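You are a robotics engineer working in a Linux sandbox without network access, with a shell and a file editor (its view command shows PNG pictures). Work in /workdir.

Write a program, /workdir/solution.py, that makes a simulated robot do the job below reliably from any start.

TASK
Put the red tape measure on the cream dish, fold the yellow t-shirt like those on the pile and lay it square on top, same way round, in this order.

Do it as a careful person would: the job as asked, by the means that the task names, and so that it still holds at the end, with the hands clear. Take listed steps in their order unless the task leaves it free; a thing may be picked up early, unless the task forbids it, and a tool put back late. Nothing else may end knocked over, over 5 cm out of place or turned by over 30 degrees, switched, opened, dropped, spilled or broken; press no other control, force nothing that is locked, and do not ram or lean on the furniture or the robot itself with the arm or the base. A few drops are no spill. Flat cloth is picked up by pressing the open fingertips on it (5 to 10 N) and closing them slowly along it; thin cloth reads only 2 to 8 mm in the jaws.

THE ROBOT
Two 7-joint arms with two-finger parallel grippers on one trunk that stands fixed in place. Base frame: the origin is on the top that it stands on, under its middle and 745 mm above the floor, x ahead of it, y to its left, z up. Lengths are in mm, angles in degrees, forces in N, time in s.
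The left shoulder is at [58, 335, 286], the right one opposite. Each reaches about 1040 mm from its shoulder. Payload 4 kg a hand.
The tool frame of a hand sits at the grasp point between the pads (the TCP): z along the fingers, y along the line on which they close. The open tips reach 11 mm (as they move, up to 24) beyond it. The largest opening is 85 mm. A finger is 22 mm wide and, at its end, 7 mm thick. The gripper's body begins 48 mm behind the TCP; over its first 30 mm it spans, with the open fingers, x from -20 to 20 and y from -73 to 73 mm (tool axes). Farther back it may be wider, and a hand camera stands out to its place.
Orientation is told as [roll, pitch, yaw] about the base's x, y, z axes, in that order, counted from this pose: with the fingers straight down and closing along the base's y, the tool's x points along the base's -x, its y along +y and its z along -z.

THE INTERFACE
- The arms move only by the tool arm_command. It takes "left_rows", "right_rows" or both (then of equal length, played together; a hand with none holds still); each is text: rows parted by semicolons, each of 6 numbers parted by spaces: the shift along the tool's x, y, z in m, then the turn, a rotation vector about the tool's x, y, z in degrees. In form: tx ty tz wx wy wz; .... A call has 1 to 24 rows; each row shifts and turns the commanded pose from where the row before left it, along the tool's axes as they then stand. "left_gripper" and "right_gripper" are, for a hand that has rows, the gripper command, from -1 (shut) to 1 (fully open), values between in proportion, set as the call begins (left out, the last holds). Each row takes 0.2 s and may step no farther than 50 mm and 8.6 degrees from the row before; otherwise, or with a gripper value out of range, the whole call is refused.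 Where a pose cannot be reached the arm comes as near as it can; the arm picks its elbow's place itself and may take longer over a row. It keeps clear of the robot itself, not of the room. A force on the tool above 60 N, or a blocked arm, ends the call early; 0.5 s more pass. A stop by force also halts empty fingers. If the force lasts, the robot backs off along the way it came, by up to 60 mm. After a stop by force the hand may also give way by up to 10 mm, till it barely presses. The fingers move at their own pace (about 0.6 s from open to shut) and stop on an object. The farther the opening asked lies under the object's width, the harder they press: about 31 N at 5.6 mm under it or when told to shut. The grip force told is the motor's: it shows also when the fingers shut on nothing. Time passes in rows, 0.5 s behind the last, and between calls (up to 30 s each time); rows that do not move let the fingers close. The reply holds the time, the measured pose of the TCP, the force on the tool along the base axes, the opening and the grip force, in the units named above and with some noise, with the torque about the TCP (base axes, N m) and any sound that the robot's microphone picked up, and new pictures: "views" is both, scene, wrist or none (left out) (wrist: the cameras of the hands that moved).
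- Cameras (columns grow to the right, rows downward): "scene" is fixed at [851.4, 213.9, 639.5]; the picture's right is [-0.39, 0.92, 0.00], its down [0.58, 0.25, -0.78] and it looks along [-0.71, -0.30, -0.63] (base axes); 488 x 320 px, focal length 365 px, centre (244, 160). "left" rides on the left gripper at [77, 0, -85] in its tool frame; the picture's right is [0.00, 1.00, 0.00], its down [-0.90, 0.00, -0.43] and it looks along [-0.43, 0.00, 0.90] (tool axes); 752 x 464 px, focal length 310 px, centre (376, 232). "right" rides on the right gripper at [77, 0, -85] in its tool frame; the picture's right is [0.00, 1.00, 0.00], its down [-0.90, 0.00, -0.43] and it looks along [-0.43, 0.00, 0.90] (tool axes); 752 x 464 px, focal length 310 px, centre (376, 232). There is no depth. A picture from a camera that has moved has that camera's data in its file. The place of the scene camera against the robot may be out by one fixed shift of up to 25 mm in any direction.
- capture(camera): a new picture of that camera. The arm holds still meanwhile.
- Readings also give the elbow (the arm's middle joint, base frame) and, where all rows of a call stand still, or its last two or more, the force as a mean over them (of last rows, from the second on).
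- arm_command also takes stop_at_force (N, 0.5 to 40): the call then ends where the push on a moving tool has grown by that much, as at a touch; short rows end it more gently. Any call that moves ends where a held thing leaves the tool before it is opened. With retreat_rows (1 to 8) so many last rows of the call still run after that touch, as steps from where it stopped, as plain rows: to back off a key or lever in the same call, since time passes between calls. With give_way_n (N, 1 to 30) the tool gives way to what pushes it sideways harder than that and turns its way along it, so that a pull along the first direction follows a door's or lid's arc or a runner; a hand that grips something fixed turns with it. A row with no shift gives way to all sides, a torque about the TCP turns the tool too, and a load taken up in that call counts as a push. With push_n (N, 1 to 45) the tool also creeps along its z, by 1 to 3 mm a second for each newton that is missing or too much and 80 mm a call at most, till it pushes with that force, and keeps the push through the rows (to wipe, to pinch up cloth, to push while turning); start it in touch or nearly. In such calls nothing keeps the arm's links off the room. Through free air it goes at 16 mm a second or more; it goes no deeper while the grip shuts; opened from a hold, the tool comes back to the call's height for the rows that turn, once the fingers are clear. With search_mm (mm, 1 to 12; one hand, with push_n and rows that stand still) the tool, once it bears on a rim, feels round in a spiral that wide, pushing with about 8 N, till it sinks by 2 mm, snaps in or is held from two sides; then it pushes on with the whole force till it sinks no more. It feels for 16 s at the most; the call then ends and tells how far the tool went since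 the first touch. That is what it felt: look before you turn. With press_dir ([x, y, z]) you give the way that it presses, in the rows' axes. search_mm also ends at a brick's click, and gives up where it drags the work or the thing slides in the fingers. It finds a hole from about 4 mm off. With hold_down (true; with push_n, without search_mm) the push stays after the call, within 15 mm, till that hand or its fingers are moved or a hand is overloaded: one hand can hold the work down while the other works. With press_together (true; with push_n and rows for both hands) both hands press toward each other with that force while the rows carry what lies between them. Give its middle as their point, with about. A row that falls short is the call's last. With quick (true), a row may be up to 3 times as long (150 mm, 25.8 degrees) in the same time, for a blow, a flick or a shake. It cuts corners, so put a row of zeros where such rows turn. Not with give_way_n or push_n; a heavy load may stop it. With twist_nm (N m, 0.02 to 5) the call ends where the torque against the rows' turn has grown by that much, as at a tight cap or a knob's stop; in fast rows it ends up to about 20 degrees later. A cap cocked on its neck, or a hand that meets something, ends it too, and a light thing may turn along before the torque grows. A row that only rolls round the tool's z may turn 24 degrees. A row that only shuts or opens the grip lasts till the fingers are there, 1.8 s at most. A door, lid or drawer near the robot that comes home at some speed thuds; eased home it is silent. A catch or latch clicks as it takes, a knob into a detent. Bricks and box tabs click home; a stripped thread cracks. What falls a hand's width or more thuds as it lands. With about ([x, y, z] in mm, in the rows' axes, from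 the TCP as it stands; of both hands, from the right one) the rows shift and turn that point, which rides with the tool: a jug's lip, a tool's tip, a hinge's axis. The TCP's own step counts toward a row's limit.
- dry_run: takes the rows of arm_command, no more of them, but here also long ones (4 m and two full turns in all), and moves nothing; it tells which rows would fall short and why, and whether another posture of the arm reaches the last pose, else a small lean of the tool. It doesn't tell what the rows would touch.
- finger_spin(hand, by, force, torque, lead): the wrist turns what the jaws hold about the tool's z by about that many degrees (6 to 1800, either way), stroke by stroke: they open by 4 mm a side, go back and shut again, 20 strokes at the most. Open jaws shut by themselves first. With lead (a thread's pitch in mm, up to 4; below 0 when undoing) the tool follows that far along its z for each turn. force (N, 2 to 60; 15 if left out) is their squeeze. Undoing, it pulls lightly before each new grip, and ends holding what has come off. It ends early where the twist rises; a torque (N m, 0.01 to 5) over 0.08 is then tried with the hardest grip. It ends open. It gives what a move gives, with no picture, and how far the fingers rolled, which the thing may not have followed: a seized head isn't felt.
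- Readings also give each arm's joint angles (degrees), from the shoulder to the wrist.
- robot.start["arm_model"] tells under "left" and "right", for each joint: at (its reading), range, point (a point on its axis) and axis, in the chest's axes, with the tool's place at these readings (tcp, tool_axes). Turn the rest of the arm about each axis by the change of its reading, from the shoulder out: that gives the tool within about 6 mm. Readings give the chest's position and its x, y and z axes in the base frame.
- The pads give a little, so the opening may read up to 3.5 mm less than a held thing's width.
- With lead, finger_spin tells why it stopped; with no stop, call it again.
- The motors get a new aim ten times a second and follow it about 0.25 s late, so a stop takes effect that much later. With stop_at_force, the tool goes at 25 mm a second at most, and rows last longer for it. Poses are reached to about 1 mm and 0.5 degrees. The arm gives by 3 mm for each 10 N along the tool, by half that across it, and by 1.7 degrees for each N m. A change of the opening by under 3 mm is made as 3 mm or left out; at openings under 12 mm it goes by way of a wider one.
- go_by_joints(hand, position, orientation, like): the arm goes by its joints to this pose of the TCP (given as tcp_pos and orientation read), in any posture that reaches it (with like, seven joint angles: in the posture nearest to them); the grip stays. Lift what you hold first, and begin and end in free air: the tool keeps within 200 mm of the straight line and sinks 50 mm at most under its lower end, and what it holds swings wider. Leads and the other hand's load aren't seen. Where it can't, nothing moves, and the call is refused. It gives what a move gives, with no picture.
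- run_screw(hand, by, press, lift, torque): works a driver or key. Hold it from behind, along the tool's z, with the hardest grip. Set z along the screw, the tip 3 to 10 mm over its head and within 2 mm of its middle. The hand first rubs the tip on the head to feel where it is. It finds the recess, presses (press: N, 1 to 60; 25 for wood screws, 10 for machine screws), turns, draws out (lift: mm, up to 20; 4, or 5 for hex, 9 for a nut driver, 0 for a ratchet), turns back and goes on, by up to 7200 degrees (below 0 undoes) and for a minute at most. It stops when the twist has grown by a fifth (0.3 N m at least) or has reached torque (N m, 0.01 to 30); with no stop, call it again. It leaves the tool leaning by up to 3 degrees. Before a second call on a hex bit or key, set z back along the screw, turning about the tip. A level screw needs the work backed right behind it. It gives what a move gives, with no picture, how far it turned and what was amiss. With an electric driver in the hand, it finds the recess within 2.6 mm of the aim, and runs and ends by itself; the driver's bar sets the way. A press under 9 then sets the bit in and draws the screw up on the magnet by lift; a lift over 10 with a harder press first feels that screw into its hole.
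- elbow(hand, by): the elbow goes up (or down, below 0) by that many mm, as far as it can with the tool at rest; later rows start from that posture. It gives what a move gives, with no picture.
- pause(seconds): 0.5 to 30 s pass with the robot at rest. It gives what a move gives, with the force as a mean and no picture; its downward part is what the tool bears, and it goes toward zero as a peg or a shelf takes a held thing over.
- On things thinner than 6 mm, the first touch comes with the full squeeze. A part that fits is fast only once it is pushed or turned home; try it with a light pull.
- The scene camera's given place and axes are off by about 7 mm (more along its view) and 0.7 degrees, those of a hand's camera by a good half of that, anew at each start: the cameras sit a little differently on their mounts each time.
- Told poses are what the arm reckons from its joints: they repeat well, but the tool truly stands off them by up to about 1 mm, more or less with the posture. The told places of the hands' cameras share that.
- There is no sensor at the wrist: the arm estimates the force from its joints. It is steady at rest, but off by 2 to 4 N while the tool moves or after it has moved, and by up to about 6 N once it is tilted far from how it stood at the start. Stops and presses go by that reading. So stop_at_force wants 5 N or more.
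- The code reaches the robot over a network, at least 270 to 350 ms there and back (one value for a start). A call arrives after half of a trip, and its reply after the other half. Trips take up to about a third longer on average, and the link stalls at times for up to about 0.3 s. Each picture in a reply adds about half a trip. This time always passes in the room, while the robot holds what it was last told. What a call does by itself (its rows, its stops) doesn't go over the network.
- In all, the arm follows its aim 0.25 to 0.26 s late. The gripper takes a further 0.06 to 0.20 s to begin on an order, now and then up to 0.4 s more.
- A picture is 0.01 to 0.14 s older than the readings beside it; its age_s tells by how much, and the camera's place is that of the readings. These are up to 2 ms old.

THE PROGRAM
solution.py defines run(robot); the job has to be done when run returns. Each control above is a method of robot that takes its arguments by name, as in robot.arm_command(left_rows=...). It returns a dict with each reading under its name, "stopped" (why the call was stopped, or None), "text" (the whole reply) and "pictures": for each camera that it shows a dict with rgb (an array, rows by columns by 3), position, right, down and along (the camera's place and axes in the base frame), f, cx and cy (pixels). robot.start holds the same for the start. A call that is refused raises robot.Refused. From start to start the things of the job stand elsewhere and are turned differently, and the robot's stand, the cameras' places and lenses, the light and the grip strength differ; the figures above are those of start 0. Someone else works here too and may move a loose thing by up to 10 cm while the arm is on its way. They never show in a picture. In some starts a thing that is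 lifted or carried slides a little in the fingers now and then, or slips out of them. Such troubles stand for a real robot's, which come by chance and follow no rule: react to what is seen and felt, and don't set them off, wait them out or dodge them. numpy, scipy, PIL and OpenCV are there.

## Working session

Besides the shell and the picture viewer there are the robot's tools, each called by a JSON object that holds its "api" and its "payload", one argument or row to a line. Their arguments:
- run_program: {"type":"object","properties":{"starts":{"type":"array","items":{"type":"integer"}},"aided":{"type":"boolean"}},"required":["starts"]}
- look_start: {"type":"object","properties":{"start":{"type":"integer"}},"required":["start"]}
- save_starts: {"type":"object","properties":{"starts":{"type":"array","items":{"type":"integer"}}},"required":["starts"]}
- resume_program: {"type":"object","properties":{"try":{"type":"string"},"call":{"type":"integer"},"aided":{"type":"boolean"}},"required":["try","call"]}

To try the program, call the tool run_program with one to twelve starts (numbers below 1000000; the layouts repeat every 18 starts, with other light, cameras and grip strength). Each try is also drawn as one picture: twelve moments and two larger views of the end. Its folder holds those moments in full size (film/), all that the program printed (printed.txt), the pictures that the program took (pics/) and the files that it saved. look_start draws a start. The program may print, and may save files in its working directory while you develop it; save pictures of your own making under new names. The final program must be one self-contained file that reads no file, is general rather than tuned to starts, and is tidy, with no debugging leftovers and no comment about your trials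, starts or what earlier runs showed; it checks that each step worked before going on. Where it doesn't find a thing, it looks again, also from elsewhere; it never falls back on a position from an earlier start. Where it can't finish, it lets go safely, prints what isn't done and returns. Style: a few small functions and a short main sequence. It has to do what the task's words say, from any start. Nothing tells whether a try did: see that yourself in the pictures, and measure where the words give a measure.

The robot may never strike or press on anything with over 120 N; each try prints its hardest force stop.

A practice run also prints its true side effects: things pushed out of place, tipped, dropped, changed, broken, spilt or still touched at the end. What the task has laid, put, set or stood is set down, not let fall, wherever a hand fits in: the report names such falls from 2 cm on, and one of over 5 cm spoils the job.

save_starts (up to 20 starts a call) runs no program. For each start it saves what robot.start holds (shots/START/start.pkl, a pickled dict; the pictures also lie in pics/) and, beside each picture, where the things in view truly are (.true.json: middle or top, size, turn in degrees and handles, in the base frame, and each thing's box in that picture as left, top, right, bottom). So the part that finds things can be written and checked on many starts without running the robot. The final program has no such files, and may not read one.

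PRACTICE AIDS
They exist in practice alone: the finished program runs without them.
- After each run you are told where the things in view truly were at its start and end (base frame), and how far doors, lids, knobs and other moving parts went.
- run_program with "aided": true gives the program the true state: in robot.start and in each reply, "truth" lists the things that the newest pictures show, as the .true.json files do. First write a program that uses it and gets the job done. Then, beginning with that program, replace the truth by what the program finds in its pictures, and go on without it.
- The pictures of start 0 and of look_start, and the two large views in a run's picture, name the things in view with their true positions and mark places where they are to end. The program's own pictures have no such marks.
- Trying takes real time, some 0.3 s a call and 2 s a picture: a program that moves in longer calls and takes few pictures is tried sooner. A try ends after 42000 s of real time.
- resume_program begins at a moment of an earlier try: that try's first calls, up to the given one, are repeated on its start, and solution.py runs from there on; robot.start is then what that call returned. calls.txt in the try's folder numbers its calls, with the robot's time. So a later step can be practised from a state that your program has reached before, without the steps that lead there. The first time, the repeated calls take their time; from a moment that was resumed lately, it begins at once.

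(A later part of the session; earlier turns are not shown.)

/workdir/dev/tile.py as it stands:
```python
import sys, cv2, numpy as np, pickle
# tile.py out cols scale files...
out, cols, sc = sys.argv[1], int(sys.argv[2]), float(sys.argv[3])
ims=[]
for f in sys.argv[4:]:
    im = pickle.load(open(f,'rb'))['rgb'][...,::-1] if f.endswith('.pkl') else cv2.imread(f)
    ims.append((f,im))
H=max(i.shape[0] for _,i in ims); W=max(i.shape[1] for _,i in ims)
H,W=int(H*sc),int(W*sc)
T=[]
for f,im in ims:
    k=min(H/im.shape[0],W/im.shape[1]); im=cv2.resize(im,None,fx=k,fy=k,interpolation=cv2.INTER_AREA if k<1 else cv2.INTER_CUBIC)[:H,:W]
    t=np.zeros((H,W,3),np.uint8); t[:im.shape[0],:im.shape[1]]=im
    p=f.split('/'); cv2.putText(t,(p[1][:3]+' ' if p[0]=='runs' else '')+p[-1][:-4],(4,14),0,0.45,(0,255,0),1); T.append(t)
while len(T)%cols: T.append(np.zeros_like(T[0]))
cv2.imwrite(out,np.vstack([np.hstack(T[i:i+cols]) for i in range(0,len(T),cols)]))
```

```bash
cd /workdir/dev; cat parts/e_cloth.py parts/f_things.py
```

```text
# ---------------------------------------------------------------- handling cloth
# A grip is a frame on the cloth's edge that points out of the cloth.

HOVER = 190


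def pinch_pose(grip, bite):
    return pose(place(grip, (0, -bite)), 0, grip[2] + 90)


def half_turns(paths):
    """The paths with each hand either way round, turning as little as it can against the line between the hands."""
    paths = {hand: np.array(path) for hand, path in paths.items()}
    line = wrap(heading(paths[LEFT] - paths[RIGHT]) - 90) if len(paths) == 2 else 0
    for hand, path in paths.items():
        path[:, 3] = line + np.unwrap(path[:, 3] - line, period=180)
    choices = [[path + pose((0, 0), 0, easy_yaw(hand, path.mean(0), path[:, 3].mean() + turn) - path[:, 3].mean()) for turn in (0, 180)]
               for hand, path in paths.items()]
    return [dict(zip(paths, choice)) for choice in product(*choices)]


def sight(arms, grips, yaws, height, straight=False):
    """The grips as each hand's own camera finds them from above."""
    arms.approach({hand: pose(grip, HOVER, yaws[hand]) for hand, grip in grips.items()})
    found = {}
    for hand, grip in grips.items():
        outlines = [outline for outline, _ in arms.view(hand).cloths(height)]
        if not outlines:
            raise Setback("no cloth under the hand")
        found[hand] = edge_near(np.vstack(outlines), grip, straight)
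    return found


def pinch(arms, grips, yaws, bite, thickness=2):
    """One finger pins the cloth while the other slides up to it over the table and takes all its layers."""
    def jaws(hand, width, height):
        inward = -vec(grips[hand][2])
        return pose(place(grips[hand], (0, width / 2 - bite)), height, yaws[hand], inward * np.degrees(thickness / (width + 30)))

    widths = np.linspace(bite + 18, 0, int(bite / 20 + 1.7) + 1)
    arms.move({hand: [jaws(hand, widths[0], thickness + height) for height in (90, 28, 11, 3)] for hand in grips}, widths[0])
    arms.stay(grips, 3, push_n=7)
    for wider, width in zip(widths, widths[1:]):
        steps = {hand: np.array([arms.poses[hand], arms.poses[hand] + jaws(hand, width, 0) - jaws(hand, wider, 0)]) for hand in grips}
        arms.send({hand: rows(step) + ["0 0 0 0 0 0"] for hand, step in steps.items()}, width, push_n=7)
    arms.holding.update(grips)
    if any(arms.read(hand, "gripper_width") < 0.7 for hand in grips):
        raise Setback("the fingers shut on nothing")


def grasp(arms, grips, paths, bite, thickness=2, straight=False):
    """Pinches the cloth with the hands turned to suit the paths that follow, and returns those paths."""
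    paths = arms.easiest(half_turns({hand: [pinch_pose(grip, bite), *paths[hand]] for hand, grip in grips.items()}))
    yaws = {hand: path[0, 3] for hand, path in paths.items()}
    found = sight(arms, grips, yaws, thickness + 3, straight)
    pinch(arms, found, yaws, bite, thickness)
    fading = np.linspace(1, 0, len(next(iter(paths.values()))))[:, None] ** 2
    return {hand: (path + fading * pose(found[hand] - grips[hand], 0, 0))[1:] for hand, path in paths.items()}


def lay(arms, paths):
    """Carries the held cloth along the paths and lets go of it at their end."""
    arms.move(paths, step=36)
    arms.release({hand: heading(path[-1] - path[-3]) for hand, path in paths.items()})


def share_out(grips, paths, first_hands=(LEFT, RIGHT)):
    """Two grips and their paths, each given to the hand that it suits."""
    spots = np.stack([np.vstack([grip[:2], np.array(path)[:, :2]]) for grip, path in zip(grips, paths)], 1)
    first = min(first_hands, key=lambda hand: awkwardness(spots[:, ::SIDE[hand]]).sum())
    return dict(zip((first, 1 - first), grips)), dict(zip((first, 1 - first), paths))


def sweep(frame, across, hang):
    """The path that lays hanging cloth out behind a hand, which ends on the frame's x axis."""
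    stations = ((hang + 70, hang + 25), (hang - 20, hang - 55), (40, 22), (0, 6))
    return [pose(place(frame, (across, -back)), height, frame[2] + 90) for back, height in stations]


def arc(start, end, yaw, rise, top):
    """The path that turns a flap over from one spot to another."""
    return [pose(start + (end - start) * (1 - np.cos(angle)) / 2, 3 + rise * norm(end - start) / 2 * np.sin(angle) + top * min(angle, 1), yaw)
            for angle in np.linspace(0, np.pi, 15)[1:]]


def let_go(arms):
    """Sets down whatever is held, where there is room if it hangs, and lifts the hands clear."""
    hands = [hand for hand in arms.holding if arms.read(hand, "gripper_width") > 0.7]
    arms.holding.clear()
    try:
        if hands and arms.poses[hands, 2].max() > 150:
            spots = arms.table.spots(30)
            spot = spots[np.argmax(arms.table.room(spots) - sum(remoteness(hand, spots) for hand in hands))]
            shift = pose(spot - arms.poses[hands, :2].mean(0), 0, 0)
            arms.move({hand: [arms.raised(hand, 420) + shift if hand in hands else parked(hand)] for hand in (LEFT, RIGHT)})
        if hands:
            arms.move({hand: [arms.raised(hand, min(arms.poses[hand, 2], 90))] for hand in hands})
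            arms.move({hand: [arms.raised(hand, min(arms.poses[hand, 2], 20))] for hand in hands}, stop_at_force=6)
    except Setback:
        pass
    low = [hand for hand in (LEFT, RIGHT) if hand in hands or arms.poses[hand, 2] < 150]
    try:
        if low:
            arms.move({hand: [arms.poses[hand] + pose((0, 0), 4, 0)] for hand in low})
            arms.stay(low, 1, min(WIDE_OPEN, max(arms.read(hand, "gripper_width") for hand in low) + 25))
            arms.move({hand: [arms.poses[hand] + pose((0, 0), max(0, 150 - arms.poses[hand, 2]), 0)] for hand in low})
    except Setback:
        pass


# ---------------------------------------------------------------- finding things

class Job:
    """What is known of the room."""

    def __init__(self, robot):
        self.table = Table()
        self.arms = Arms(robot, self.table)
        self.views = []
        self.dish = self.dish_home = self.pile = self.shirt = None
        self.plus_hand = LEFT  # the hand on the +x side of the shirt as it lies face down


def locate(job, finder, name, hints=()):
    """The finder's result from straight above: at the hints, where the survey saw it, then anywhere on the table."""
    sightings = [(view.slant(found), found) for view in job.views for found in finder(view)]
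    sightings = [found for _, found in sorted(sightings, key=lambda sighting: sighting[0])]
    for spot in (*hints, *sightings[:3], *job.table.spots(240)):
        for _ in range(3):
            view = job.arms.look(spot)
            spot = min(finder(view), key=view.slant, default=None)
            if spot is None:
                break
            if view.slant(spot) < 0.3:
                return spot
    raise Setback(f"the {name} was not found")


def locate_dish(job, *hints):
    job.dish = locate(job, View.dishes, "dish", hints)
    job.table.things["dish"] = [(*job.dish, DISH_RADIUS)]


def locate_pile(job, *hints):
    job.pile = shifted(locate(job, View.piles, "pile", hints), (0, -FOLDED_LENGTH / 2))
    job.table.things["pile"] = [(*place(job.pile, spot), 58) for spot in product((-42, 42), (55, 112, 170))]
    sides = place(job.pile, [(-HALF_WIDTH, 100), (HALF_WIDTH, 100)])
    job.plus_hand = min((LEFT, RIGHT), key=lambda hand: (norm(sides[::SIDE[hand]] - SHOULDERS[:, :2], axis=1) ** 4).sum())


def locate_shirt(job):
    """Begins with the yellowest thing that the survey saw off the pile."""
    blobs = [(np.median(view.yellowness[inside]), centroid(outline)) for view in job.views for outline, inside in view.cloths(25)
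             if area(outline) > 10000 and clearance(centroid(outline), job.table.things["pile"]) > 60]
    spot = max(blobs, key=lambda blob: blob[0], default=(0, job.table.spots(100).mean(0)))[1]
    examine(job, np.array([*spot, 0]), [(0, 0)])


def feel_table(job):
    arms, spots = job.arms, job.table.spots(30)
    spot = spots[np.argmax(np.minimum(job.table.room(spots), 110) - remoteness(LEFT, spots) - norm(spots - (380, 200), axis=1) / 20)]
    yaw = easy_yaw(LEFT, spot, 180)
    arms.approach({LEFT: pose(spot, 130, yaw)}, 40)
    arms.move({LEFT: [pose(spot, height, yaw) for height in (60, 35)]})
    arms.move({LEFT: [pose(spot, -20, yaw)]}, step=3, stop_at_force=6)
    arms.stay([LEFT], 6, push_n=6)
    if abs(arms.poses[LEFT, 2]) < 15:
        job.table.z += arms.poses[LEFT, 2]
    arms.take(arms.reading)


def survey(job):
    for spot, yaw in (((380, 300), 180), ((340, 270), 265), ((420, 250), 95), ((330, 150), 150)):
        job.arms.approach({hand: pose((spot[0], spot[1] * SIDE[hand]), 410, 180 + (yaw - 180) * SIDE[hand]) for hand in (LEFT, RIGHT)})
        for hand in (LEFT, RIGHT):
            job.arms.unwind(hand)
            job.views.append(job.arms.view(hand))
    job.table.find_edges(job.views)
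    locate_pile(job)
    locate_dish(job)
    tape = locate(job, View.tapes, "tape measure")
    locate_shirt(job)
    middle, radius = cv2.minEnclosingCircle(job.shirt.outline.astype(np.float32))
    job.table.things.update(shirt=[(*middle, radius - 10)], tape=[(*tape, TAPE_RADIUS)])
    feel_table(job)
    del job.table.things["tape"]
    return True


# ---------------------------------------------------------------- the tape measure and the dish

def hover_over(job, hand, finder, thing, offset, yaw):
    """Holds the hand over a thing, at that offset, and returns where its own camera sees the thing."""
    job.arms.approach({hand: pose(thing + offset, HOVER, yaw)})
    seen = min(finder(job.arms.view(hand)), key=lambda found: norm(found - thing), default=None)
    if seen is None or norm(seen - thing) > 20:
        raise Setback("a thing is not where it was")
    return seen


def move_tape(job, tape):
    arms = job.arms
    options = [{hand: [pose(spot, 5, easy_yaw(hand, (tape + job.dish) / 2, yaw)) for spot in (tape, job.dish)]}
               for hand in (LEFT, RIGHT) for yaw in range(0, 360, 30)]
    (hand, (pick, drop)), = arms.easiest(options).items()
    pick[:2] = hover_over(job, hand, View.tapes, tape, 0, pick[3])
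    cloth = job.table.things["pile"] + job.table.things.get("shirt", [])
    lift = 45 if clearance(np.linspace(tape, job.dish, 20), cloth).min() > TAPE_RADIUS else 90
    arms.move({hand: [pose(pick, height, pick[3]) for height in (70, 42, 30)]}, 80)
    arms.move({hand: [pose(pick, 4, pick[3])]}, stop_at_force=8)
    if arms.poses[hand, 2] > 12:
        raise Setback("the fingers came down on something")
    arms.stay([hand], 2, 40)
    if not 45 < arms.read(hand, "gripper_width") < 64:
        raise Setback("the tape measure was missed")
    arms.holding.add(hand)
    arms.move({hand: [pose(pick, lift, pick[3]), pose(drop, lift, drop[3]), pose(drop, 38, drop[3])]}, step=30)
    arms.move({hand: [pose(drop, 3, drop[3])]}, step=3, stop_at_force=5)
    if arms.poses[hand, 2] > DISH_HEIGHT - 1:
        arms.move({hand: [pose(drop, lift, drop[3]), pose(pick, lift, pick[3]), pose(pick, 38, pick[3])]}, step=30)
        arms.move({hand: [pose(pick, 3, pick[3])]}, step=3, stop_at_force=5)
    arms.holding.clear()
    arms.stay([hand], 1, 66)


def put_tape_on_dish(job):
    locate_dish(job, job.dish)
    seen = list(job.arms.look(job.dish).tapes())
    tape = locate(job, View.tapes, "tape measure", seen)
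    if norm(tape - job.dish) < DISH_RADIUS - TAPE_RADIUS - 8:
        return True
    move_tape(job, tape)


def slide_dish(job, goal):
    """Draws the dish over the table with one fingertip inside its rim."""
    arms = job.arms
    locate_dish(job, goal, job.dish)
    if norm(goal - job.dish) < 15:
        return True
    way = unit(goal - job.dish)
    options = [choice for hand in (LEFT, RIGHT)
               for choice in half_turns({hand: [pose(spot + 62 * way, 12, heading(way) + 90) for spot in (job.dish, goal)]})]
    (hand, (start, end)), = arms.easiest(options).items()
    dish = hover_over(job, hand, View.dishes, job.dish, 62 * way, start[3])
    arms.move({hand: [pose(dish + 64 * way, height, start[3]) for height in (80, 48, 36)]}, 36)
    arms.move({hand: [pose(dish + 64 * way, 22, start[3]), pose(dish + 60 * way, 11, start[3])]}, stop_at_force=8)
    if arms.poses[hand, 2] > DISH_HEIGHT - 5:
        raise Setback("the finger did not get into the dish")
    arms.move({hand: [pose(goal + 66 * way, 12, end[3])]}, step=18)
    arms.move({hand: [pose(goal + 63 * way, 12, end[3]), pose(goal + 63 * way, 40, end[3])]}, step=15)
```

```bash
cd /workdir/dev; cat parts/g_shirt.py parts/h_steps.py; cat hook.py mk.sh build.sh
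```

```text
# ---------------------------------------------------------------- the shirt's stages and the room that they need

SHAPES = {"flat": garment(OPEN_SIDE, OPEN_SIDE), "plus open": garment(OPEN_SIDE, FOLDED_SIDE),
          "minus open": garment(FOLDED_SIDE, OPEN_SIDE), "strip": garment(FOLDED_SIDE, FOLDED_SIDE),
          "packet": garment(PACKET_SIDE, PACKET_SIDE)}
AFTER_FOLD = {"flat": {1: "minus open", -1: "plus open"}, "plus open": {1: "strip"}, "minus open": {-1: "strip"}}
HEM = [(x, LENGTH) for x in range(-150, 151, 15)] + list(product((-HEM_HALF, HEM_HALF), range(LENGTH - 120, LENGTH, 15)))
CUFF_LINE = 165  # where the hands end, along the shirt, when they lay it down by its sleeves
TAIL_LENGTH = 370
BITE, FOLD_LINE, SEAM_GRIP, HAND_GAP, PACKET_GRIP = 24, 78, 365, 154, 62
DRAG_PRICE = 4

Shirt = namedtuple("Shirt", "stage frame outline")


def both(x, *ys):
    return [[(x, y), (-x, y)] for y in ys]


def find_hem(outline):
    """The shirt's frame as its two squarest corners give it, and how far its lower part is from that."""
    tree, found = cKDTree(outline), []
    for direction in range(0, 360, 10):
        plus, minus = corner(outline, direction - 45), corner(outline, direction + 45)
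        frame = shifted(np.array([*(plus + minus)[:2] / 2, heading(plus - minus) + 90]), (0, -LENGTH))
        found.append((frame, tree.query(place(frame, HEM))[0].mean()))
    return min(found, key=lambda hem: hem[1])


def examine(job, frame, spots=((0, 110), (0, 350)), stages=()):
    """Looks at these spots of the frame, and notes whether the shirt is at one of the stages or at which earlier one."""
    chart, spots, elsewhere = Chart(job.table), list(place(frame, spots)), list(job.table.spots(240))
    middle = np.mean(spots, 0)
    for looks in range(12):
        chart.add(job.arms.look(spots.pop(0), 330), 12 if "packet" in stages else 5)
        outline, unseen, printed = chart.garment_near(middle)
        if not spots:
            spots = [elsewhere.pop()] if outline is None and elsewhere else list(unseen[len(unseen) // 2:][:1])
        if not spots:
            break
    if outline is None:
        raise Setback("the t-shirt was not found")
    fits = [(*fit(outline, SHAPES[stage], [frame[2]]), stage) for stage in stages]
    hem, misfit = find_hem(outline)
    fits.append((*fit(outline, SHAPES["flat"], [hem[2]]), "face up" if printed else "flat"))
    frame, agreement, stage = max(fits, key=lambda found: found[1])
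    if agreement < 0.7:
        frame, stage = hem, "hem out" if misfit < 11 else "crumpled"
    job.shirt = Shirt(stage, frame, outline)


def tail_need(job, frames):
    holds = [[(0, 0), (0, TAIL_LENGTH)]]
    return (job.table.crowding(frames, np.vstack(both(70, 120, TAIL_LENGTH + 50))) + handling(frames, holds, [1 - job.plus_hand])
            + remoteness(1 - job.plus_hand, place(frames, (0, TAIL_LENGTH + 80))))


def hem_out_need(job, frames):
    zone = np.vstack(both(225, CUFF_LINE - 10) + both(HEM_HALF + 15, LENGTH + 30))
    holds = both(215, CUFF_LINE - 20, LENGTH + 100) + both(HEM_HALF, LENGTH)
    return job.table.crowding(frames, zone) + job.table.crowding(frames, zone + (0, 90), True) + handling(frames, holds)


def side_need(job, frames, stage, side):
    zone = np.array([(-70, 45), (128, 60), (262, 105), (178, SEAM_GRIP), (155, LENGTH), (-70, LENGTH)]) * (side, 1)
    holds = np.array([[(220, CUFF[1]), (134, SEAM_GRIP)], [(-70, CUFF[1]), (10, SEAM_GRIP)]]) * (side, 1)
    later = fold_need(job, frames, AFTER_FOLD[stage][side])
    return job.table.crowding(frames, zone) + handling(frames, holds) + np.minimum(later, DRAG_PRICE + np.sqrt(later) / 4)


def fold_need(job, frames, stage):
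    """How much room the folds that are still to come lack, with the shirt in each of the frames."""
    if stage in AFTER_FOLD:
        return np.min([side_need(job, frames, stage, side) for side in AFTER_FOLD[stage]], 0)
    zone = np.vstack(both(HALF_WIDTH, -20, LENGTH + 15))
    return job.table.crowding(frames, zone) + handling(frames, both(HAND_GAP / 2, 20, LENGTH - 15), [job.plus_hand])


def flat_need(job, frames):
    swept = np.vstack(both(100, -70) + both(CUFF[0], 20, CUFF[1]) + both(HEM_HALF, LENGTH + 20))
    holds = both(HEM_HALF - 15, 0, LENGTH)
    return job.table.crowding(frames, swept, True) / 3 + handling(frames, holds, [job.plus_hand]) + fold_need(job, frames, "flat")


def site(job, need):
    return job.table.best_site(lambda frames: need(job, frames))


def dish_parking(job):
    """Where the dish has to wait so that the shirt can be spread out; its own place if that will do."""
    table = job.table
    heap = table.things.pop("shirt")
    with_dish = sum(site(job, need)[1] for need in (tail_need, hem_out_need, flat_need))
    dish = table.things.pop("dish")
    sites = [site(job, need) for need in (tail_need, hem_out_need, flat_need)]
    spots = table.spots(15)
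    ways = np.linspace(job.dish, spots, 12)
    fingers = spots + 65 * unit(spots - job.dish)
    cost = lack(DISH_RADIUS + 15 - np.minimum(table.room(ways), clearance(ways, heap))).sum(0) + norm(spots - job.dish, axis=1) / 200
    cost += np.minimum(remoteness(LEFT, fingers), remoteness(RIGHT, fingers))
    cost += sum(lack(420 - norm(spots - place(frame, (0, LENGTH / 2)), axis=1)) / 20 for frame, _ in sites[1:])
    table.things["dish"] = dish
    return spots[cost.argmin()] if with_dish > sum(least for _, least in sites) + DRAG_PRICE - 1 else job.dish


# ---------------------------------------------------------------- spreading the shirt out

def draw_out(job, tip, facing):
    """Hangs the shirt from a tip and trails it on the table, its print up; the other hand takes the far sleeve."""
    arms, holder, tail = job.arms, 1 - job.plus_hand, site(job, tail_need)[0]
    start = place(tail, (0, TAIL_LENGTH))
    options = []
    for side in (90, -90):
        first = easy_yaw(holder, tip, tip[2] + side)
        turned = easy_yaw(holder, start, first + tail[2] - facing - 25)
        stations = [pose(place(tail, (0, y)), height, turned) for y, height in ((TAIL_LENGTH, 465), (TAIL_LENGTH - 65, 400), (0, 180))]
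        options.append({holder: [pose(tip, 130, first), pose((tip[:2] + start) / 2, 470, first), *stations]})
    path = arms.easiest(options)[holder]
    yaws = {holder: path[0][3]}
    pinch(arms, sight(arms, {holder: tip}, yaws, 8), yaws, 32)
    arms.move({holder: path[:3]})
    arms.move({holder: path[3:]})
    outlines = [outline for outline, _ in arms.look(start, HOVER).cloths()]
    outlines = [outline[clearance(outline, job.table.things["pile"]) > 30] for outline in outlines]
    if not sum(map(len, outlines)):
        raise Setback("the shirt's far end was not found")
    end = corner(np.vstack(outlines), tail[2])
    grasp(arms, {job.plus_hand: end}, {job.plus_hand: [pose(end, 300, tail[2])]}, 32)


def lay_by_sleeves(job):
    """Stretches the shirt between the hands and lays it down with its hem trailing."""
    arms, frame = job.arms, site(job, hem_out_need)[0]
    end = shifted(frame, (0, CUFF_LINE), 180)
    first = min((LEFT, RIGHT), key=lambda hand: handling(end[None], both(215, 0, -360), [hand])[0])
    sides = {first: 1, 1 - first: -1}

    def hanging(hand, half):
        return pose(place(end, (sides[hand] * half, -220)), 370, end[2] + 90)

    half = min(norm(np.diff(arms.poses[:, :2], axis=0)) / 2, 185)
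    paths = arms.easiest(half_turns({hand: [hanging(hand, half), *sweep(end, side * 215, 290)] for hand, side in sides.items()}))
    arms.move({hand: [arms.poses[hand] + pose((0, 0), 150, 0), path[0]] for hand, path in paths.items()})
    arms.move({hand: [pose(hanging(hand, 250), 370, path[0, 3])] for hand, path in paths.items()}, step=5, stop_at_force=5)
    half = norm(np.diff(arms.poses[:, :2], axis=0)) / 2 - 10
    lay(arms, {hand: [pose(station, station[2], paths[hand][0, 3]) for station in sweep(end, side * half, 290)] for hand, side in sides.items()})
    examine(job, frame, [(0, 300)])
    return frame, {hand: -side for hand, side in sides.items()}


def unfold(job):
    """From any state, gets a sleeve into each hand and the hem out on the table."""
    stage, frame, outline = job.shirt
    if stage == "face up":
        tip = corner(outline, frame[2] - 100)
    else:
        middle = centroid(outline)
        tip = corner(outline, heading(outline[norm(outline - middle, axis=1).argmax()] - middle))
    draw_out(job, tip, tip[2] + 180 * (stage == "face up"))
    frame, sides = lay_by_sleeves(job)
    if job.shirt.stage == "crumpled":  # one hand had a corner of the hem, and the sleeve trails behind it
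        outline = job.shirt.outline
        sleeve = max((corner(outline, frame[2] + turn) for turn in (-45, 45)), key=lambda tip: np.abs(local(frame, tip)).sum())
        grips = {hand: sleeve if side * local(frame, sleeve)[0] > 0 else corner(outline, frame[2] - 125 * side) for hand, side in sides.items()}
        grasp(job.arms, grips, {hand: [] for hand in grips}, 32)
        lay_by_sleeves(job)


def lay_flat(job):
    """Lifts the shirt by the corners of its hem and lays it out at full length."""
    _, frame, outline = job.shirt
    goal = site(job, flat_need)[0]
    end = shifted(goal, (0, LENGTH - 25))
    grips = [np.array([*corner(outline, frame[2] + turn)[:2], frame[2] + 0.7 * turn]) for turn in (-45, 45)]
    grips, _ = share_out(grips, [[grip] for grip in grips])
    paths = {}
    for hand, grip in grips.items():
        across = (HEM_HALF - 17) * (1 if hand == job.plus_hand else -1)
        held = np.sign(local(frame, grip)[0]) * abs(across)
        paths[hand] = [pose(place(frame, (held, LENGTH - back)), height, frame[2] + 90) for back, height in ((50, 150), (150, 440))]
        paths[hand] += sweep(end, across, 395)
    paths = grasp(job.arms, grips, paths, 34)
    job.arms.move({hand: path[:3] for hand, path in paths.items()})
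    lay(job.arms, {hand: path[3:] for hand, path in paths.items()})
    examine(job, goal)


# ---------------------------------------------------------------- folding

def side_grips(shirt, side):
    """The tip of that side's sleeve, and its seam above the hem."""
    x, y = local(shirt.frame, shirt.outline).T
    spots = [side * x - 0.35 * np.abs(y - CUFF[1]) - 1000 * (y > 220), side * x - np.abs(y - SEAM_GRIP)]
    return [np.array([*shirt.outline[merit.argmax()], shirt.frame[2] - 90 * side]) for merit in spots]


def make_room(job):
    """Drags the shirt by one side, if that is worth it for the next folds; tells whether it did."""
    stage, frame, _ = job.shirt
    least, best = fold_need(job, frame[None], stage)[0] - DRAG_PRICE, None
    for side in (1, -1):
        grips = side_grips(job.shirt, side)
        held = local(frame, np.array(grips)) - (side * BITE, 0)
        taking = handling(frame[None], [held])[0] + lack(25 - job.table.room(np.array(grips)[:, :2])).sum()

        def cost(frames):
            shift = local(frame, place(frames[:, None], held)) - held
            dragging = lack(-10 - side * shift[..., 0]).sum(-1) + (shift ** 2 @ (1e-5, 1e-4)).sum(-1)
            return taking + dragging + handling(frames, [held]) + fold_need(job, frames, stage)

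        if taking < least:
            goal, total = job.table.best_site(cost)
            if total < least:
                least, best = total, (grips, held, goal)
    if best is None:
        return False
    grips, held, goal = best
    goal[2] = frame[2] + wrap(goal[2] - frame[2])
    middle = held.mean(0)
    stations = np.linspace(shifted(frame, middle), shifted(goal, middle), 6)
    paths = [[pose(place(station, spot - middle), 6, station[2]) for station in stations] for spot in held]
    lay(job.arms, grasp(job.arms, *share_out(grips, paths), BITE, 4))
    examine(job, goal, stages=[stage])
    return True


def fold_side(job):
    stage, frame, _ = job.shirt
    side = min(AFTER_FOLD[stage], key=lambda side: side_need(job, frame[None], stage, side)[0])
    grips, paths = side_grips(job.shirt, side), []
    for grip in grips:
        start = place(grip, (0, -BITE))
        x, y = local(frame, start)
        paths.append(arc(start, place(frame, (2 * side * FOLD_LINE - x, y)), frame[2], 0.6, 12))
    lay(job.arms, grasp(job.arms, *share_out(grips, paths), BITE))
    examine(job, frame, stages=[AFTER_FOLD[stage][side], stage])


def middle_at(shirt, length):
    x, y = local(shirt.frame, shirt.outline).T
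    x = x[np.argsort(np.abs(y - length))[:40]]
    return (x.min() + x.max()) / 2


def fold_in_half(job):
    """Brings the hem over to the shoulders."""
    shirt, bite = job.shirt, 32
    grips, paths = [], []
    for across in (HAND_GAP / 2, -HAND_GAP / 2):
        grips.append(shifted(shirt.frame, (middle_at(shirt, LENGTH - 40) + across, LENGTH)))
        end = place(shirt.frame, (middle_at(shirt, 70) + across, 28 + bite))
        paths.append(arc(place(grips[-1], (0, -bite)), end, shirt.frame[2] + 90, 0.75, 14))
    lay(job.arms, grasp(job.arms, *share_out(grips, paths, [job.plus_hand]), bite, 7, straight=True))
    examine(job, shirt.frame, [(0, 100)], ["packet", "strip"])


def lay_on_pile(job):
    """Takes hem and shoulders together, and turns the packet over as it goes down on the pile."""
    locate_pile(job, place(job.pile, (0, FOLDED_LENGTH / 2)))
    frame, pile, hang = job.shirt.frame, job.pile, FOLDED_LENGTH - PACKET_GRIP
    top = PILE_HEIGHT + 15
    grips, paths = [], []
    for across in (HAND_GAP / 2, -HAND_GAP / 2):
        grips.append(shifted(frame, (middle_at(job.shirt, 70) + across, 22)))
        path = [pose(place(frame, (across, PACKET_GRIP + 0.7 * hang * (1 - np.cos(angle)))), 4 + (hang + 20) * np.sin(angle), frame[2] + 90)
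                for angle in np.linspace(0, np.pi / 2, 8)[1:]]
        path.append(pose(path[-1], top + hang + 15, frame[2] + 90))
        path.append(pose(place(pile, (-across, FOLDED_LENGTH)), top + hang + 15, pile[2] + 90))
        paths.append(path + [pose(place(pile, (-across, FOLDED_LENGTH - (hang + 8) * np.sin(angle))), top + hang * np.cos(angle) ** 1.3,
                                  pile[2] + 90, 20 * np.sin(angle) * vec(pile[2])) for angle in np.linspace(0, 1.57, 14)])
    paths = grasp(job.arms, *share_out(grips, paths, [job.plus_hand]), PACKET_GRIP - 22, 9, straight=True)
    job.arms.move({hand: path[:9] for hand, path in paths.items()}, step=32)
    lay(job.arms, {hand: path[9:] for hand, path in paths.items()})
    job.arms.look(place(pile, (0, FOLDED_LENGTH / 2)))
    return True


def advance_shirt(job):
    stage = job.shirt.stage
    if stage == "unknown":
        examine(job, job.shirt.frame, stages=job.last_stages)
        return
    job.last_stages = [stage] if stage in SHAPES else []
    try:
        if stage in ("crumpled", "face up"):
            unfold(job)
        elif stage == "hem out":
            lay_flat(job)
        elif stage == "packet":
            return lay_on_pile(job)
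        elif not make_room(job):
            fold_in_half(job) if stage == "strip" else fold_side(job)
    except Setback:
        job.shirt = job.shirt._replace(stage="unknown")
        raise


def persist(job, step, turns, *details):
    """Repeats a step until it finds its work done, letting go safely after each setback."""
    for _ in range(turns):
        try:
            if step(job, *details):
                return True
        except (Setback, job.arms.robot.Refused) as setback:
            print("Setback:", setback)
            let_go(job.arms)
    return False


def run(robot):
    job = Job(robot)
    if not (persist(job, survey, 2) and persist(job, put_tape_on_dish, 6)):
        print("Not done: the tape measure is not on the dish, and the t-shirt is not folded.")
        return
    home, parking = job.dish, dish_parking(job)
    if not (persist(job, slide_dish, 4, parking) and persist(job, advance_shirt, 30)):
        print("Not done: the t-shirt does not lie folded on the pile.")
    if parking is not home and not persist(job, slide_dish, 5, home):
        print("Not done: the dish is not back in its place.")
    job.arms.approach({})
# dev wrapper: logs calls and steps to log.txt, pickles job state (s<call>.pkl) at step boundaries
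import sys, time, pickle, traceback, functools, os
import numpy as np
I=lambda a:np.round(np.asarray(a,float)).astype(int).tolist()
class Stop(BaseException): pass
class Spy:
    def __init__(s,r,G,n=0): s.r=r; s.start=r.start; s.Refused=r.Refused; s.n=n; s.t0=time.time(); s.G=G; s.truth={}; s.note(r.start); s.time=0; s.npic=0
    def note(s,r):
        new={}
        for t in r.get('truth') or []:
            if t['name'] not in new or t['centre'][2]>new[t['name']]['centre'][2]: new[t['name']]=t
        s.truth.update(new)
    def __getattr__(s,name):
        def call(**kw):
            try: r=getattr(s.r,name)(**kw)
            except s.Refused as e: print('REFUSED',name,e); raise
            s.n+=1; s.note(r); s.time=r.get('time_s',s.time)
            if name=='capture':
                s.npic+=1; print(f"  {s.n} pic#{s.npic} {kw['camera']}"); return r
            hs=[h for h in ('left','right') if h+'_rows' in kw or kw.get('hand')==h]
            print(f"  {s.n} t={r['time_s']:.0f}",'' if name=='arm_command' else name,*(f"{h[0]}:{I(r[h+'_tcp_pos'])}{I(r[h+'_orientation'])} F{I(r[h+'_wrist_force'])} w{r[h+'_gripper_width']}".replace(', ',',') for h in hs),*(k for k in kw if k in('push_n','stop_at_force')),('STOP '+r['stopped'][:170]) if r['stopped'] else '',*('NOTE '+t[:260] for t in r['text'].split('\n') if 'reach' in t or 'sound' in t or 'heard' in t))
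            return r
        return call
def state(job):
    d={k:v for k,v in vars(job).items() if k not in('arms','views','table','shirt')}
    return dict(job=d,table=dict(vars(job.table)),shirt=tuple(job.shirt) if job.shirt else None,truth=getattr(job.arms.robot,'truth',{}))
def restore(G,job,st):
    vars(job).update(st['job']); vars(job.table).update(st['table']); job.shirt=G['Shirt'](*st['shirt']) if st['shirt'] else None
def instrument(G,save=True):
    def trace(name,after=None):
        f=G[name]
        @functools.wraps(f)
        def g(*a,**k):
            job=a[0]; r=job.arms.robot
            if not after:
                print(f'== {name} call {r.n} t={r.time:.0f} real={time.time()-r.t0:.0f}')
                if save: pickle.dump(state(job),open(f's{r.n:03d}_{name}.pkl','wb'))
                if G.get('_stop') and G['_stop'](name,job): raise Stop()
            out=f(*a,**k)
            if after: after(job,out,a)
            return out
        G[name]=g
    def exam(job,out,a):
        r=job.arms.robot; t=r.truth.get('yellow t-shirt',{}); sh=job.shirt
        ag=G['fit'](sh.outline,G['SHAPES'][sh.stage],[sh.frame[2]])[1] if sh.stage in G['SHAPES'] else 0
        print('-> shirt',sh.stage,I(sh.frame),'agree %.2f hem %.1f area %.0f'%(ag,G['find_hem'](sh.outline)[1],G['area'](sh.outline)/1000),'open',t.get('lies_open'),'pic#%d'%r.npic)
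        if save: pickle.dump(dict(state(job),npic=r.npic),open(f'e{r.n:03d}.pkl','wb'))
    for n in G['_steps']:
        if n in G: trace(n)
    trace('examine',exam)
    trace('site',lambda job,out,a:print('-> site',a[1].__name__,I(out[0]),'%.1f'%out[1]))
    trace('feel_table',lambda job,out,a:print('-> table z %.1f'%job.table.z,I(G['heading'](job.table.normals)),I(job.table.distances),job.arms.robot.truth.get('cream dish',{}).get('foot_top_z')))
    def loc(job,out,a):
        t=job.arms.robot.truth.get({'d':'cream dish','p':'folded yellow t-shirt','t':'red tape measure'}[a[2][0]])
        print('-> found',a[2],I(out),'err',t and I(out[:2]-t['centre'][:2]))
    trace('locate',loc)
    trace('dish_parking',lambda job,out,a:print('-> parking',I(job.dish),I(out)))
STEPS='survey move_tape slide_dish unfold lay_by_sleeves lay_flat make_room fold_side fold_in_half lay_on_pile tidy_pile'.split()
def wrap(G,stop=None,resume=None,limit=900):
    main=G['run']; G['_steps']=STEPS; G['_stop']=lambda n,job:(job.arms.robot.time>limit and not job.arms.holding) or (stop and stop(n,job))
    def run(robot):
        out=sys.stdout; sys.stdout=open('log.txt','a',buffering=1); instrument(G)
        try:
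            if resume:
                path,f=resume; job=G['Job'](Spy(robot,G,int(os.path.basename(path)[1:4]))); restore(G,job,pickle.load(open(path,'rb'))); job.arms.take(robot.start); f(job)
            else: main(Spy(robot,G))
        except Stop: print('STOPPED BY HOOK')
        except Exception: print('CRASH',traceback.format_exc())
        print('END'); sys.stdout=out
    return run
# mk.sh 'args for hook.wrap' -> solution.py with dev wrapper
bash /workdir/dev/build.sh; cp /workdir/dev/sol.py /workdir/solution.py
printf '\n\nimport sys; sys.path.insert(0, "/workdir/dev"); import hook\n%s\nrun = hook.wrap(globals(), %s)\n' "$2" "$1" >> /workdir/solution.py
cat /workdir/dev/parts/[a-z]_*.py > /workdir/dev/sol.py
```

```bash
cd /workdir; ls runs/023_start3 runs/023_start3/pics | head -60; cat dev/layouts.py; cat dev/t3.py; python3 - <<'E'
import json,glob
for s in range(18):
    f=sorted(glob.glob(f'/workdir/shots/{s}/pics/*scene*.true.json'))
    if not f: print(s,'none'); continue
    T={}
    for g in sorted(glob.glob(f'/workdir/shots/{s}/pics/*.true.json')):
        d=json.load(open(g))
        d=d if isinstance(d,list) else d.get('things',d)
        for t in d: T.setdefault(t['name'],[round(x) for x in t.get('centre',t.get('top',[0,0,0]))[:2]])
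    print(s,T)
E
```

```text
runs/023_start3:
calls.txt
film
film.png
log.txt
pics
printed.txt
s000_survey.pkl
s019_survey.pkl
solution.py

runs/023_start3/pics:
000_left.json
000_left.png
000_right.json
000_right.png
000_scene.json
000_scene.png
004_left.json
004_left.png
005_right.json
005_right.png
008_left.json
008_left.png
009_right.json
009_right.png
012_left.json
012_left.png
013_right.json
013_right.png
015_left.json
015_left.png
016_right.json
016_right.png
019_left.json
019_left.png
023_left.json
023_left.png
028_left.json
028_left.png
029_right.json
029_right.png
031_left.json
031_left.png
032_right.json
032_right.png
036_left.json
036_left.png
037_right.json
037_right.png
039_left.json
039_left.png
040_right.json
040_right.png
043_left.json
043_left.png
import sys; sys.path.insert(0,'/workdir/dev')
from geo import *
E={0:('right',142,0,355,225),1:('right',147,0,395,250),2:('right',150,0,345,210),3:('left',68,0,340,240),4:('right',0,25,330,255),5:('left',0,25,335,250),6:('right',0,25,335,315),7:('right',63,60,520,62),8:('right',70,0,325,220),9:('right',85,0,430,280),10:('right',63,109,520,110),11:('right',152,0,520,312),12:('right',105,0,430,280),13:('right',48,0,370,235),14:('right',58,0,350,240),15:('right',72,0,350,265),16:('right',88,0,360,268)}
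def edge(s):
    k,a,b,c,d=E[s]; p=L(f'/workdir/shots/{s}/start.pkl')['pictures'][k]; z=truth(s)['cream dish']['foot_top_z'][0]
    P=unproject(p,np.array([[a,b],[c,d]])*[752/520,464/320],z)[:,:2]
    u=P[1]-P[0]; u/=np.linalg.norm(u); n=np.array([u[1],-u[0]])
    return u,n,P[0]@n
if __name__=='__main__':
    T=[]
    for s in E:
        u,n,d=edge(s); t=truth(s); f=lambda P:np.round([np.dot(P[:2],u),d-np.dot(P[:2],n)]).astype(int).tolist()
        pile=t.get('folded yellow t-shirt',{'centre':[230,520],'corners':[[130,430],[330,430],[330,610],[130,610]]})
        print(s,'edge ang %.0f d %.0f'%(np.degrees(np.arctan2(u[1],u[0])),d),'R',f([60,-330]),'pole',f([0,0]),'L',f([60,330]),'heap',f(t['yellow t-shirt']['centre']),'dish',f(t['cream dish']['centre']),'pile',f(pile['centre']))
        im=np.full((200,320,3),255,np.uint8); g=lambda P:(int((f(P)[0]+350)/4),int(190-f(P)[1]/4))
        cv2.line(im,(0,190),(320,190),(0,0,0)); cv2.rectangle(im,(0,0),(319,199),(200,200,200))
        for c,r,col in (([0,0],45,(0,0,0)),([60,330],60,(99,99,99)),([60,-330],60,(99,99,99)),(t['cream dish']['centre'],56,(255,150,0)),(t['yellow t-shirt']['centre'],110,(200,240,240))): cv2.circle(im,g(c),r//4,col,-1)
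        cv2.fillPoly(im,[np.array([g(c) for c in pile['corners']])],(0,200,255)); cv2.putText(im,str(s),(5,20),0,0.6,(0,0,255),2)
        cv2.rectangle(im,(75,190),(75+120,190-95),(0,160,0))
        T.append(im)
    T+=[im*0]*3
    cv2.imwrite('/workdir/dev/v.png',np.vstack([np.hstack(T[i:i+5]) for i in range(0,20,5)]))
import sys, glob, time; sys.path.insert(0,'/workdir/dev')
from sol import *
from geo import L, truth, project
import layouts
I=[]
for s in (0,1,3,4,5,6,7,10,11,13,15,17):
    t0=time.time(); tb=Table(); ps=[L(f) for f in sorted(glob.glob(f'/workdir/runs/008_start{s}/p*.pkl'))if 'start_' not in f.split('/')[-1]]; tr=ps[-1]['truth']; tb.z=tr['cream dish']['foot_top_z'][0]; vs=[View(p,tb) for p in ps]; tb.find_edges(vs[:6])
    print(s,'%.1fs'%(time.time()-t0),np.round(heading(tb.normals)),tb.distances.round(),*(['ref %.0f %.0f'%(heading(layouts.edge(s)[1]),layouts.edge(s)[2])] if s<17 else []), tr['cream dish']['foot_top_z'][0])
    print('   tape',*[np.round(c-tr['red tape measure']['centre'][:2]).astype(int) for v in vs for c in v.tapes()],' dish',*[np.round(c-tr['cream dish']['centre'][:2]).astype(int) for v in vs for c in v.dishes()])
    print('   pile',*[np.round(c-[*tr['folded yellow t-shirt']['centre'][:2],0]).astype(int) for v in vs for c in v.piles()])
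    tb.things['pile']=[(*tr['folded yellow t-shirt']['centre'][:2],130)]
    ch=Chart(tb); [ch.add(v,5) for v in vs]; o,un,pr=ch.garment_near(tr['yellow t-shirt']['centre']); m=centroid(o); tip=corner(o,heading(o[norm(o-m,axis=1).argmax()]-m))
    print('   tip',local(tip,np.array(tr['yellow t-shirt']['own_corners'][3])).round(),len(un),pr,round(find_hem(o)[1]))
    for v,p in zip(vs[-2:],ps[-2:]):
        im=v.rgb[...,::-1].copy(); m=tb.margin(v.ground); im[abs(m)<1]=(0,255,0)
        px=lambda o,z:project(p,np.c_[o,np.full(len(o),z+tb.z)])[0].astype(np.int32)
        for oo,ins in v.cloths(): cv2.polylines(im,[px(oo,4)],True,(255,100,0),2); im[v.red()]=(255,0,255)
        for f in v.piles(): cv2.polylines(im,[px(place(shifted(f,(0,-108)),SHAPES['packet']),47)],True,(255,255,255),2)
        cv2.polylines(im,[px(place(tip,[(0,0),(0,40)]),5)],False,(0,255,255),3)
        I.append(cv2.resize(im[:400,100:650],None,fx=.5,fy=.5,interpolation=cv2.INTER_AREA))
cv2.imwrite('/workdir/dev/v.png',np.vstack([np.hstack(I[i:i+6]) for i in range(0,24,6)]))
0 {'red tape measure': [476, 21], 'cream dish': [348, 204], 'yellow t-shirt': [255, -157], 'folded yellow t-shirt': [689, 294]}
1 {'red tape measure': [450, 95], 'cream dish': [339, 229], 'yellow t-shirt': [207, -80], 'folded yellow t-shirt': [603, 283]}
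2 {'red tape measure': [329, 73], 'cream dish': [439, 384], 'yellow t-shirt': [206, -153], 'folded yellow t-shirt': [628, 214], 'shallow palm tray': [455, 630]}
3 {'red tape measure': [372, -95], 'cream dish': [353, 138], 'yellow t-shirt': [199, -105], 'folded yellow t-shirt': [557, 324]}
4 {'red tape measure': [351, 433], 'cream dish': [312, 270], 'yellow t-shirt': [143, -129], 'folded yellow t-shirt': [606, 319], 'shallow palm tray': [301, 655]}
5 {'red tape measure': [218, 134], 'cream dish': [326, 53], 'yellow t-shirt': [121, -114], 'folded yellow t-shirt': [446, 302]}
6 {'red tape measure': [431, 170], 'cream dish': [391, 440], 'yellow t-shirt': [258, -141], 'folded yellow t-shirt': [732, 282], 'shallow palm tray': [528, 661]}
7 {'red tape measure': [139, 54], 'cream dish': [38, 175], 'yellow t-shirt': [206, -114]}
8 {'red tape measure': [540, 144], 'cream dish': [327, 413], 'yellow t-shirt': [210, -1], 'folded yellow t-shirt': [636, 299]}
9 {'red tape measure': [401, 179], 'cream dish': [253, 258], 'yellow t-shirt': [257, -137], 'folded yellow t-shirt': [530, 435]}
10 {'red tape measure': [226, 211], 'cream dish': [38, 201], 'yellow t-shirt': [223, -185], 'folded yellow t-shirt': [283, 410]}
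11 {'red tape measure': [388, -2], 'cream dish': [330, 186], 'yellow t-shirt': [182, -80], 'folded yellow t-shirt': [587, 361]}
12 {'red tape measure': [339, 34], 'cream dish': [219, 361], 'yellow t-shirt': [241, -99], 'folded yellow t-shirt': [601, 249], 'shallow palm tray': [367, 653]}
13 {'red tape measure': [363, 380], 'cream dish': [345, 124], 'yellow t-shirt': [159, -57], 'folded yellow t-shirt': [623, 371], 'shallow palm tray': [346, 711]}
14 {'red tape measure': [442, 143], 'cream dish': [334, 482], 'yellow t-shirt': [119, -135], 'folded yellow t-shirt': [565, 365], 'shallow palm tray': [291, 698]}
15 {'red tape measure': [295, 275], 'cream dish': [311, 460], 'yellow t-shirt': [130, -78], 'folded yellow t-shirt': [668, 324], 'shallow palm tray': [425, 704]}
16 {'red tape measure': [385, 259], 'cream dish': [330, 417], 'yellow t-shirt': [137, -94], 'shallow palm tray': [389, 721], 'folded yellow t-shirt': [613, 334]}
17 {'red tape measure': [94, -175], 'cream dish': [504, -161], 'yellow t-shirt': [200, 107], 'folded yellow t-shirt': [190, -509], 'shallow palm tray': [615, -548]}
```

```bash
cd /workdir; python3 dev/tile.py dev/v.png 4 0.55 runs/023_start3/pics/0{04,05,08,09,12,13,15,16,19,23}_*.png runs/023_start7/pics/01[5-9]_left.png
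```

```text
(no output)
```

View /workdir/dev/v.png

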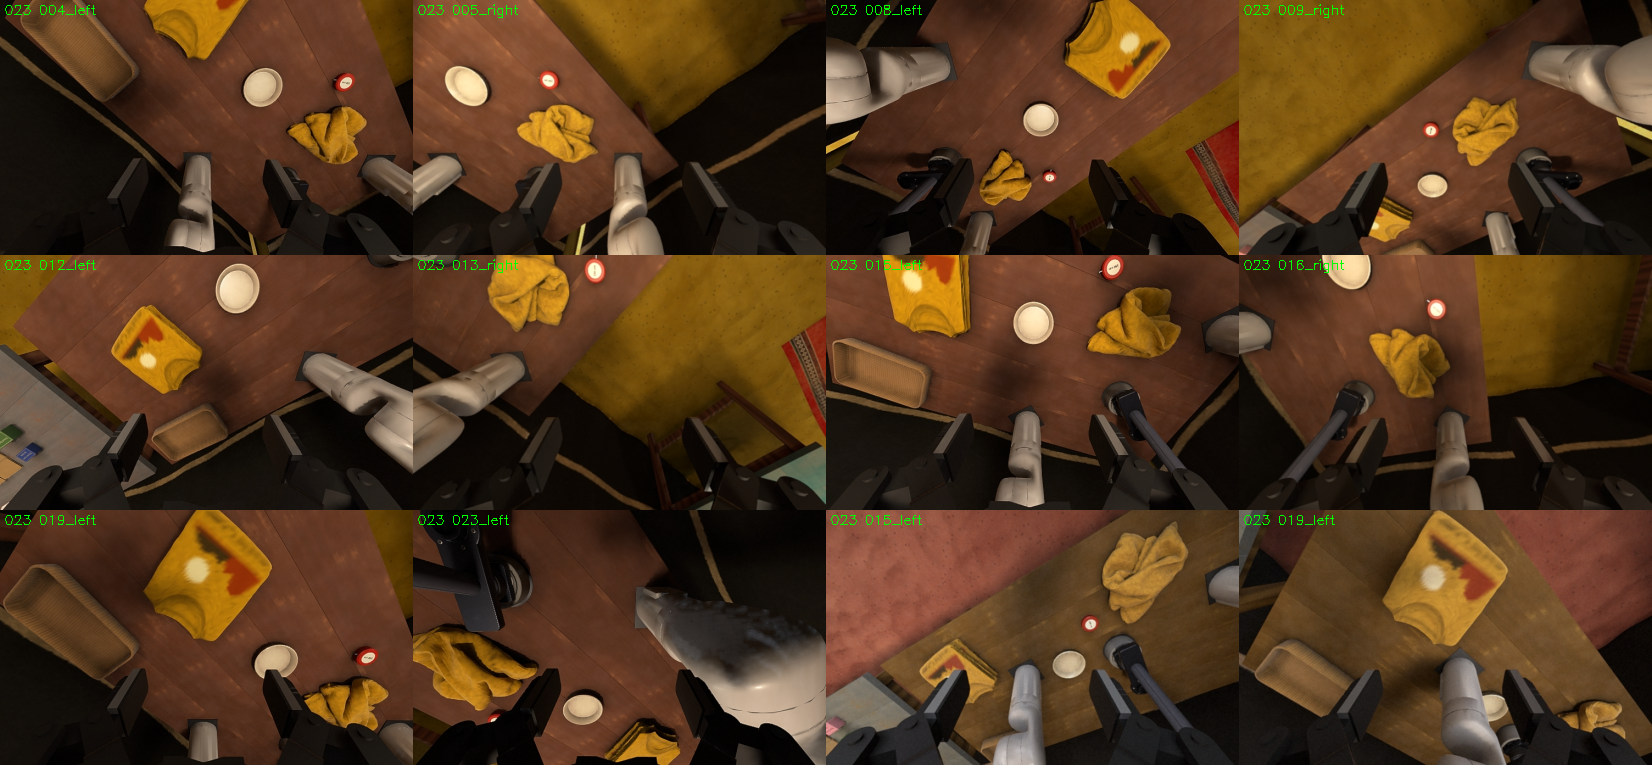

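```bash
cd /workdir/dev; cat ed.py; cat ../runs/023_start3/pics/019_left.json; cat geo.py; cat tile.py; cat ../runs/023_start3/calls.txt | head -20 | cut -c1-150
```

```text
import glob
def ed(old, new, count=1):
    hits=[f for f in glob.glob('/workdir/dev/parts/*.py') if old in open(f).read()]
    assert len(hits)==1 and open(hits[0]).read().count(old)==count, (hits, old[:70])
    s=open(hits[0]).read(); open(hits[0],'w').write(s.replace(old,new))
def redef(name, new):
    """replace a whole def/class (at whatever indent) by new text"""
    import re
    hits=[]
    for f in glob.glob('/workdir/dev/parts/*.py'):
        s=open(f).read()
        for m in re.finditer(r'^( *)(def|class) %s\b.*\n(?:\n*\1 +.*\n)*'%name,s,re.M): hits.append((f,s,m))
    assert len(hits)==1,(name,len(hits))
    f,s,m=hits[0]; new=new.lstrip('\n'); rest=s[m.end():]
    open(f,'w').write(s[:m.start()]+new+(rest if new else rest.lstrip('\n')))
{"position": [604.4, 320.9, 392.2], "right": [-0.0016, -1.0, 0.0047], "down": [-0.9004, 0.0035, 0.4352], "along": [-0.4352, -0.0036, -0.9004], "f": 310.4, "cx": 376.0, "cy": 232.0, "age_s": 0.03}import numpy as np, cv2, pickle, json
def project(p, P):
    d = np.asarray(P, float) - p['position']
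    z = d @ p['along']
    return np.stack([p['cx'] + p['f'] * (d @ p['right']) / z, p['cy'] + p['f'] * (d @ p['down']) / z], -1), z
def unproject(p, uv, z):
    uv = np.asarray(uv, float)
    r = p['along'] + ((uv[..., :1] - p['cx']) * p['right'] + (uv[..., 1:] - p['cy']) * p['down']) / p['f']
    return p['position'] + r * ((z - p['position'][2]) / r[..., 2:])
def ortho(p, z, x0, x1, y0, y1, res):
    X, Y = np.meshgrid(np.arange(x0, x1, res), np.arange(y0, y1, res), indexing='ij')
    uv, d = project(p, np.stack([X, Y, np.full_like(X, z, dtype=float)], -1))
    uv[d < 10] = -10
    uv = uv.astype(np.float32) - 0.5
    im = cv2.remap(p['rgb'], uv[..., 0], uv[..., 1], cv2.INTER_LINEAR)
    h, w = p['rgb'].shape[:2]
    return im, (uv[..., 0] >= 0) & (uv[..., 0] <= w - 1) & (uv[..., 1] >= 0) & (uv[..., 1] <= h - 1)
def truth(s):
    seen = {}
    for k in ('scene', 'right', 'left'):
        for t in json.load(open(f'/workdir/shots/{s}/pics/000_{k}.true.json'))['things']:
            if t['name'] not in seen or t['centre'][2] > seen[t['name']]['centre'][2]: seen[t['name']] = t
    return seen
def L(f): return pickle.load(open(f, 'rb'))
import sys, cv2, numpy as np, pickle
# tile.py out cols scale files...
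out, cols, sc = sys.argv[1], int(sys.argv[2]), float(sys.argv[3])
ims=[]
for f in sys.argv[4:]:
    im = pickle.load(open(f,'rb'))['rgb'][...,::-1] if f.endswith('.pkl') else cv2.imread(f)
    ims.append((f,im))
H=max(i.shape[0] for _,i in ims); W=max(i.shape[1] for _,i in ims)
H,W=int(H*sc),int(W*sc)
T=[]
for f,im in ims:
    k=min(H/im.shape[0],W/im.shape[1]); im=cv2.resize(im,None,fx=k,fy=k,interpolation=cv2.INTER_AREA if k<1 else cv2.INTER_CUBIC)[:H,:W]
    t=np.zeros((H,W,3),np.uint8); t[:im.shape[0],:im.shape[1]]=im
    p=f.split('/'); cv2.putText(t,(p[1][:3]+' ' if p[0]=='runs' else '')+p[-1][:-4],(4,14),0,0.45,(0,255,0),1); T.append(t)
while len(T)%cols: T.append(np.zeros_like(T[0]))
cv2.imwrite(out,np.vstack([np.hstack(T[i:i+cols]) for i in range(0,len(T),cols)]))
1 5.6 s arm_command
2 7.4 s arm_command
3 7.7 s capture
4 8.2 s capture
5 11.8 s arm_command
6 12.1 s capture
7 12.7 s capture
8 18.3 s arm_command
9 18.6 s capture
10 19.1 s capture
11 22.0 s arm_command
12 22.3 s capture
13 22.8 s capture
14 30.9 s arm_command
15 31.2 s capture
16 38.1 s arm_command
17 39.1 s arm_command
18 39.4 s capture
19 43.6 s arm_command
20 48.6 s arm_command
```

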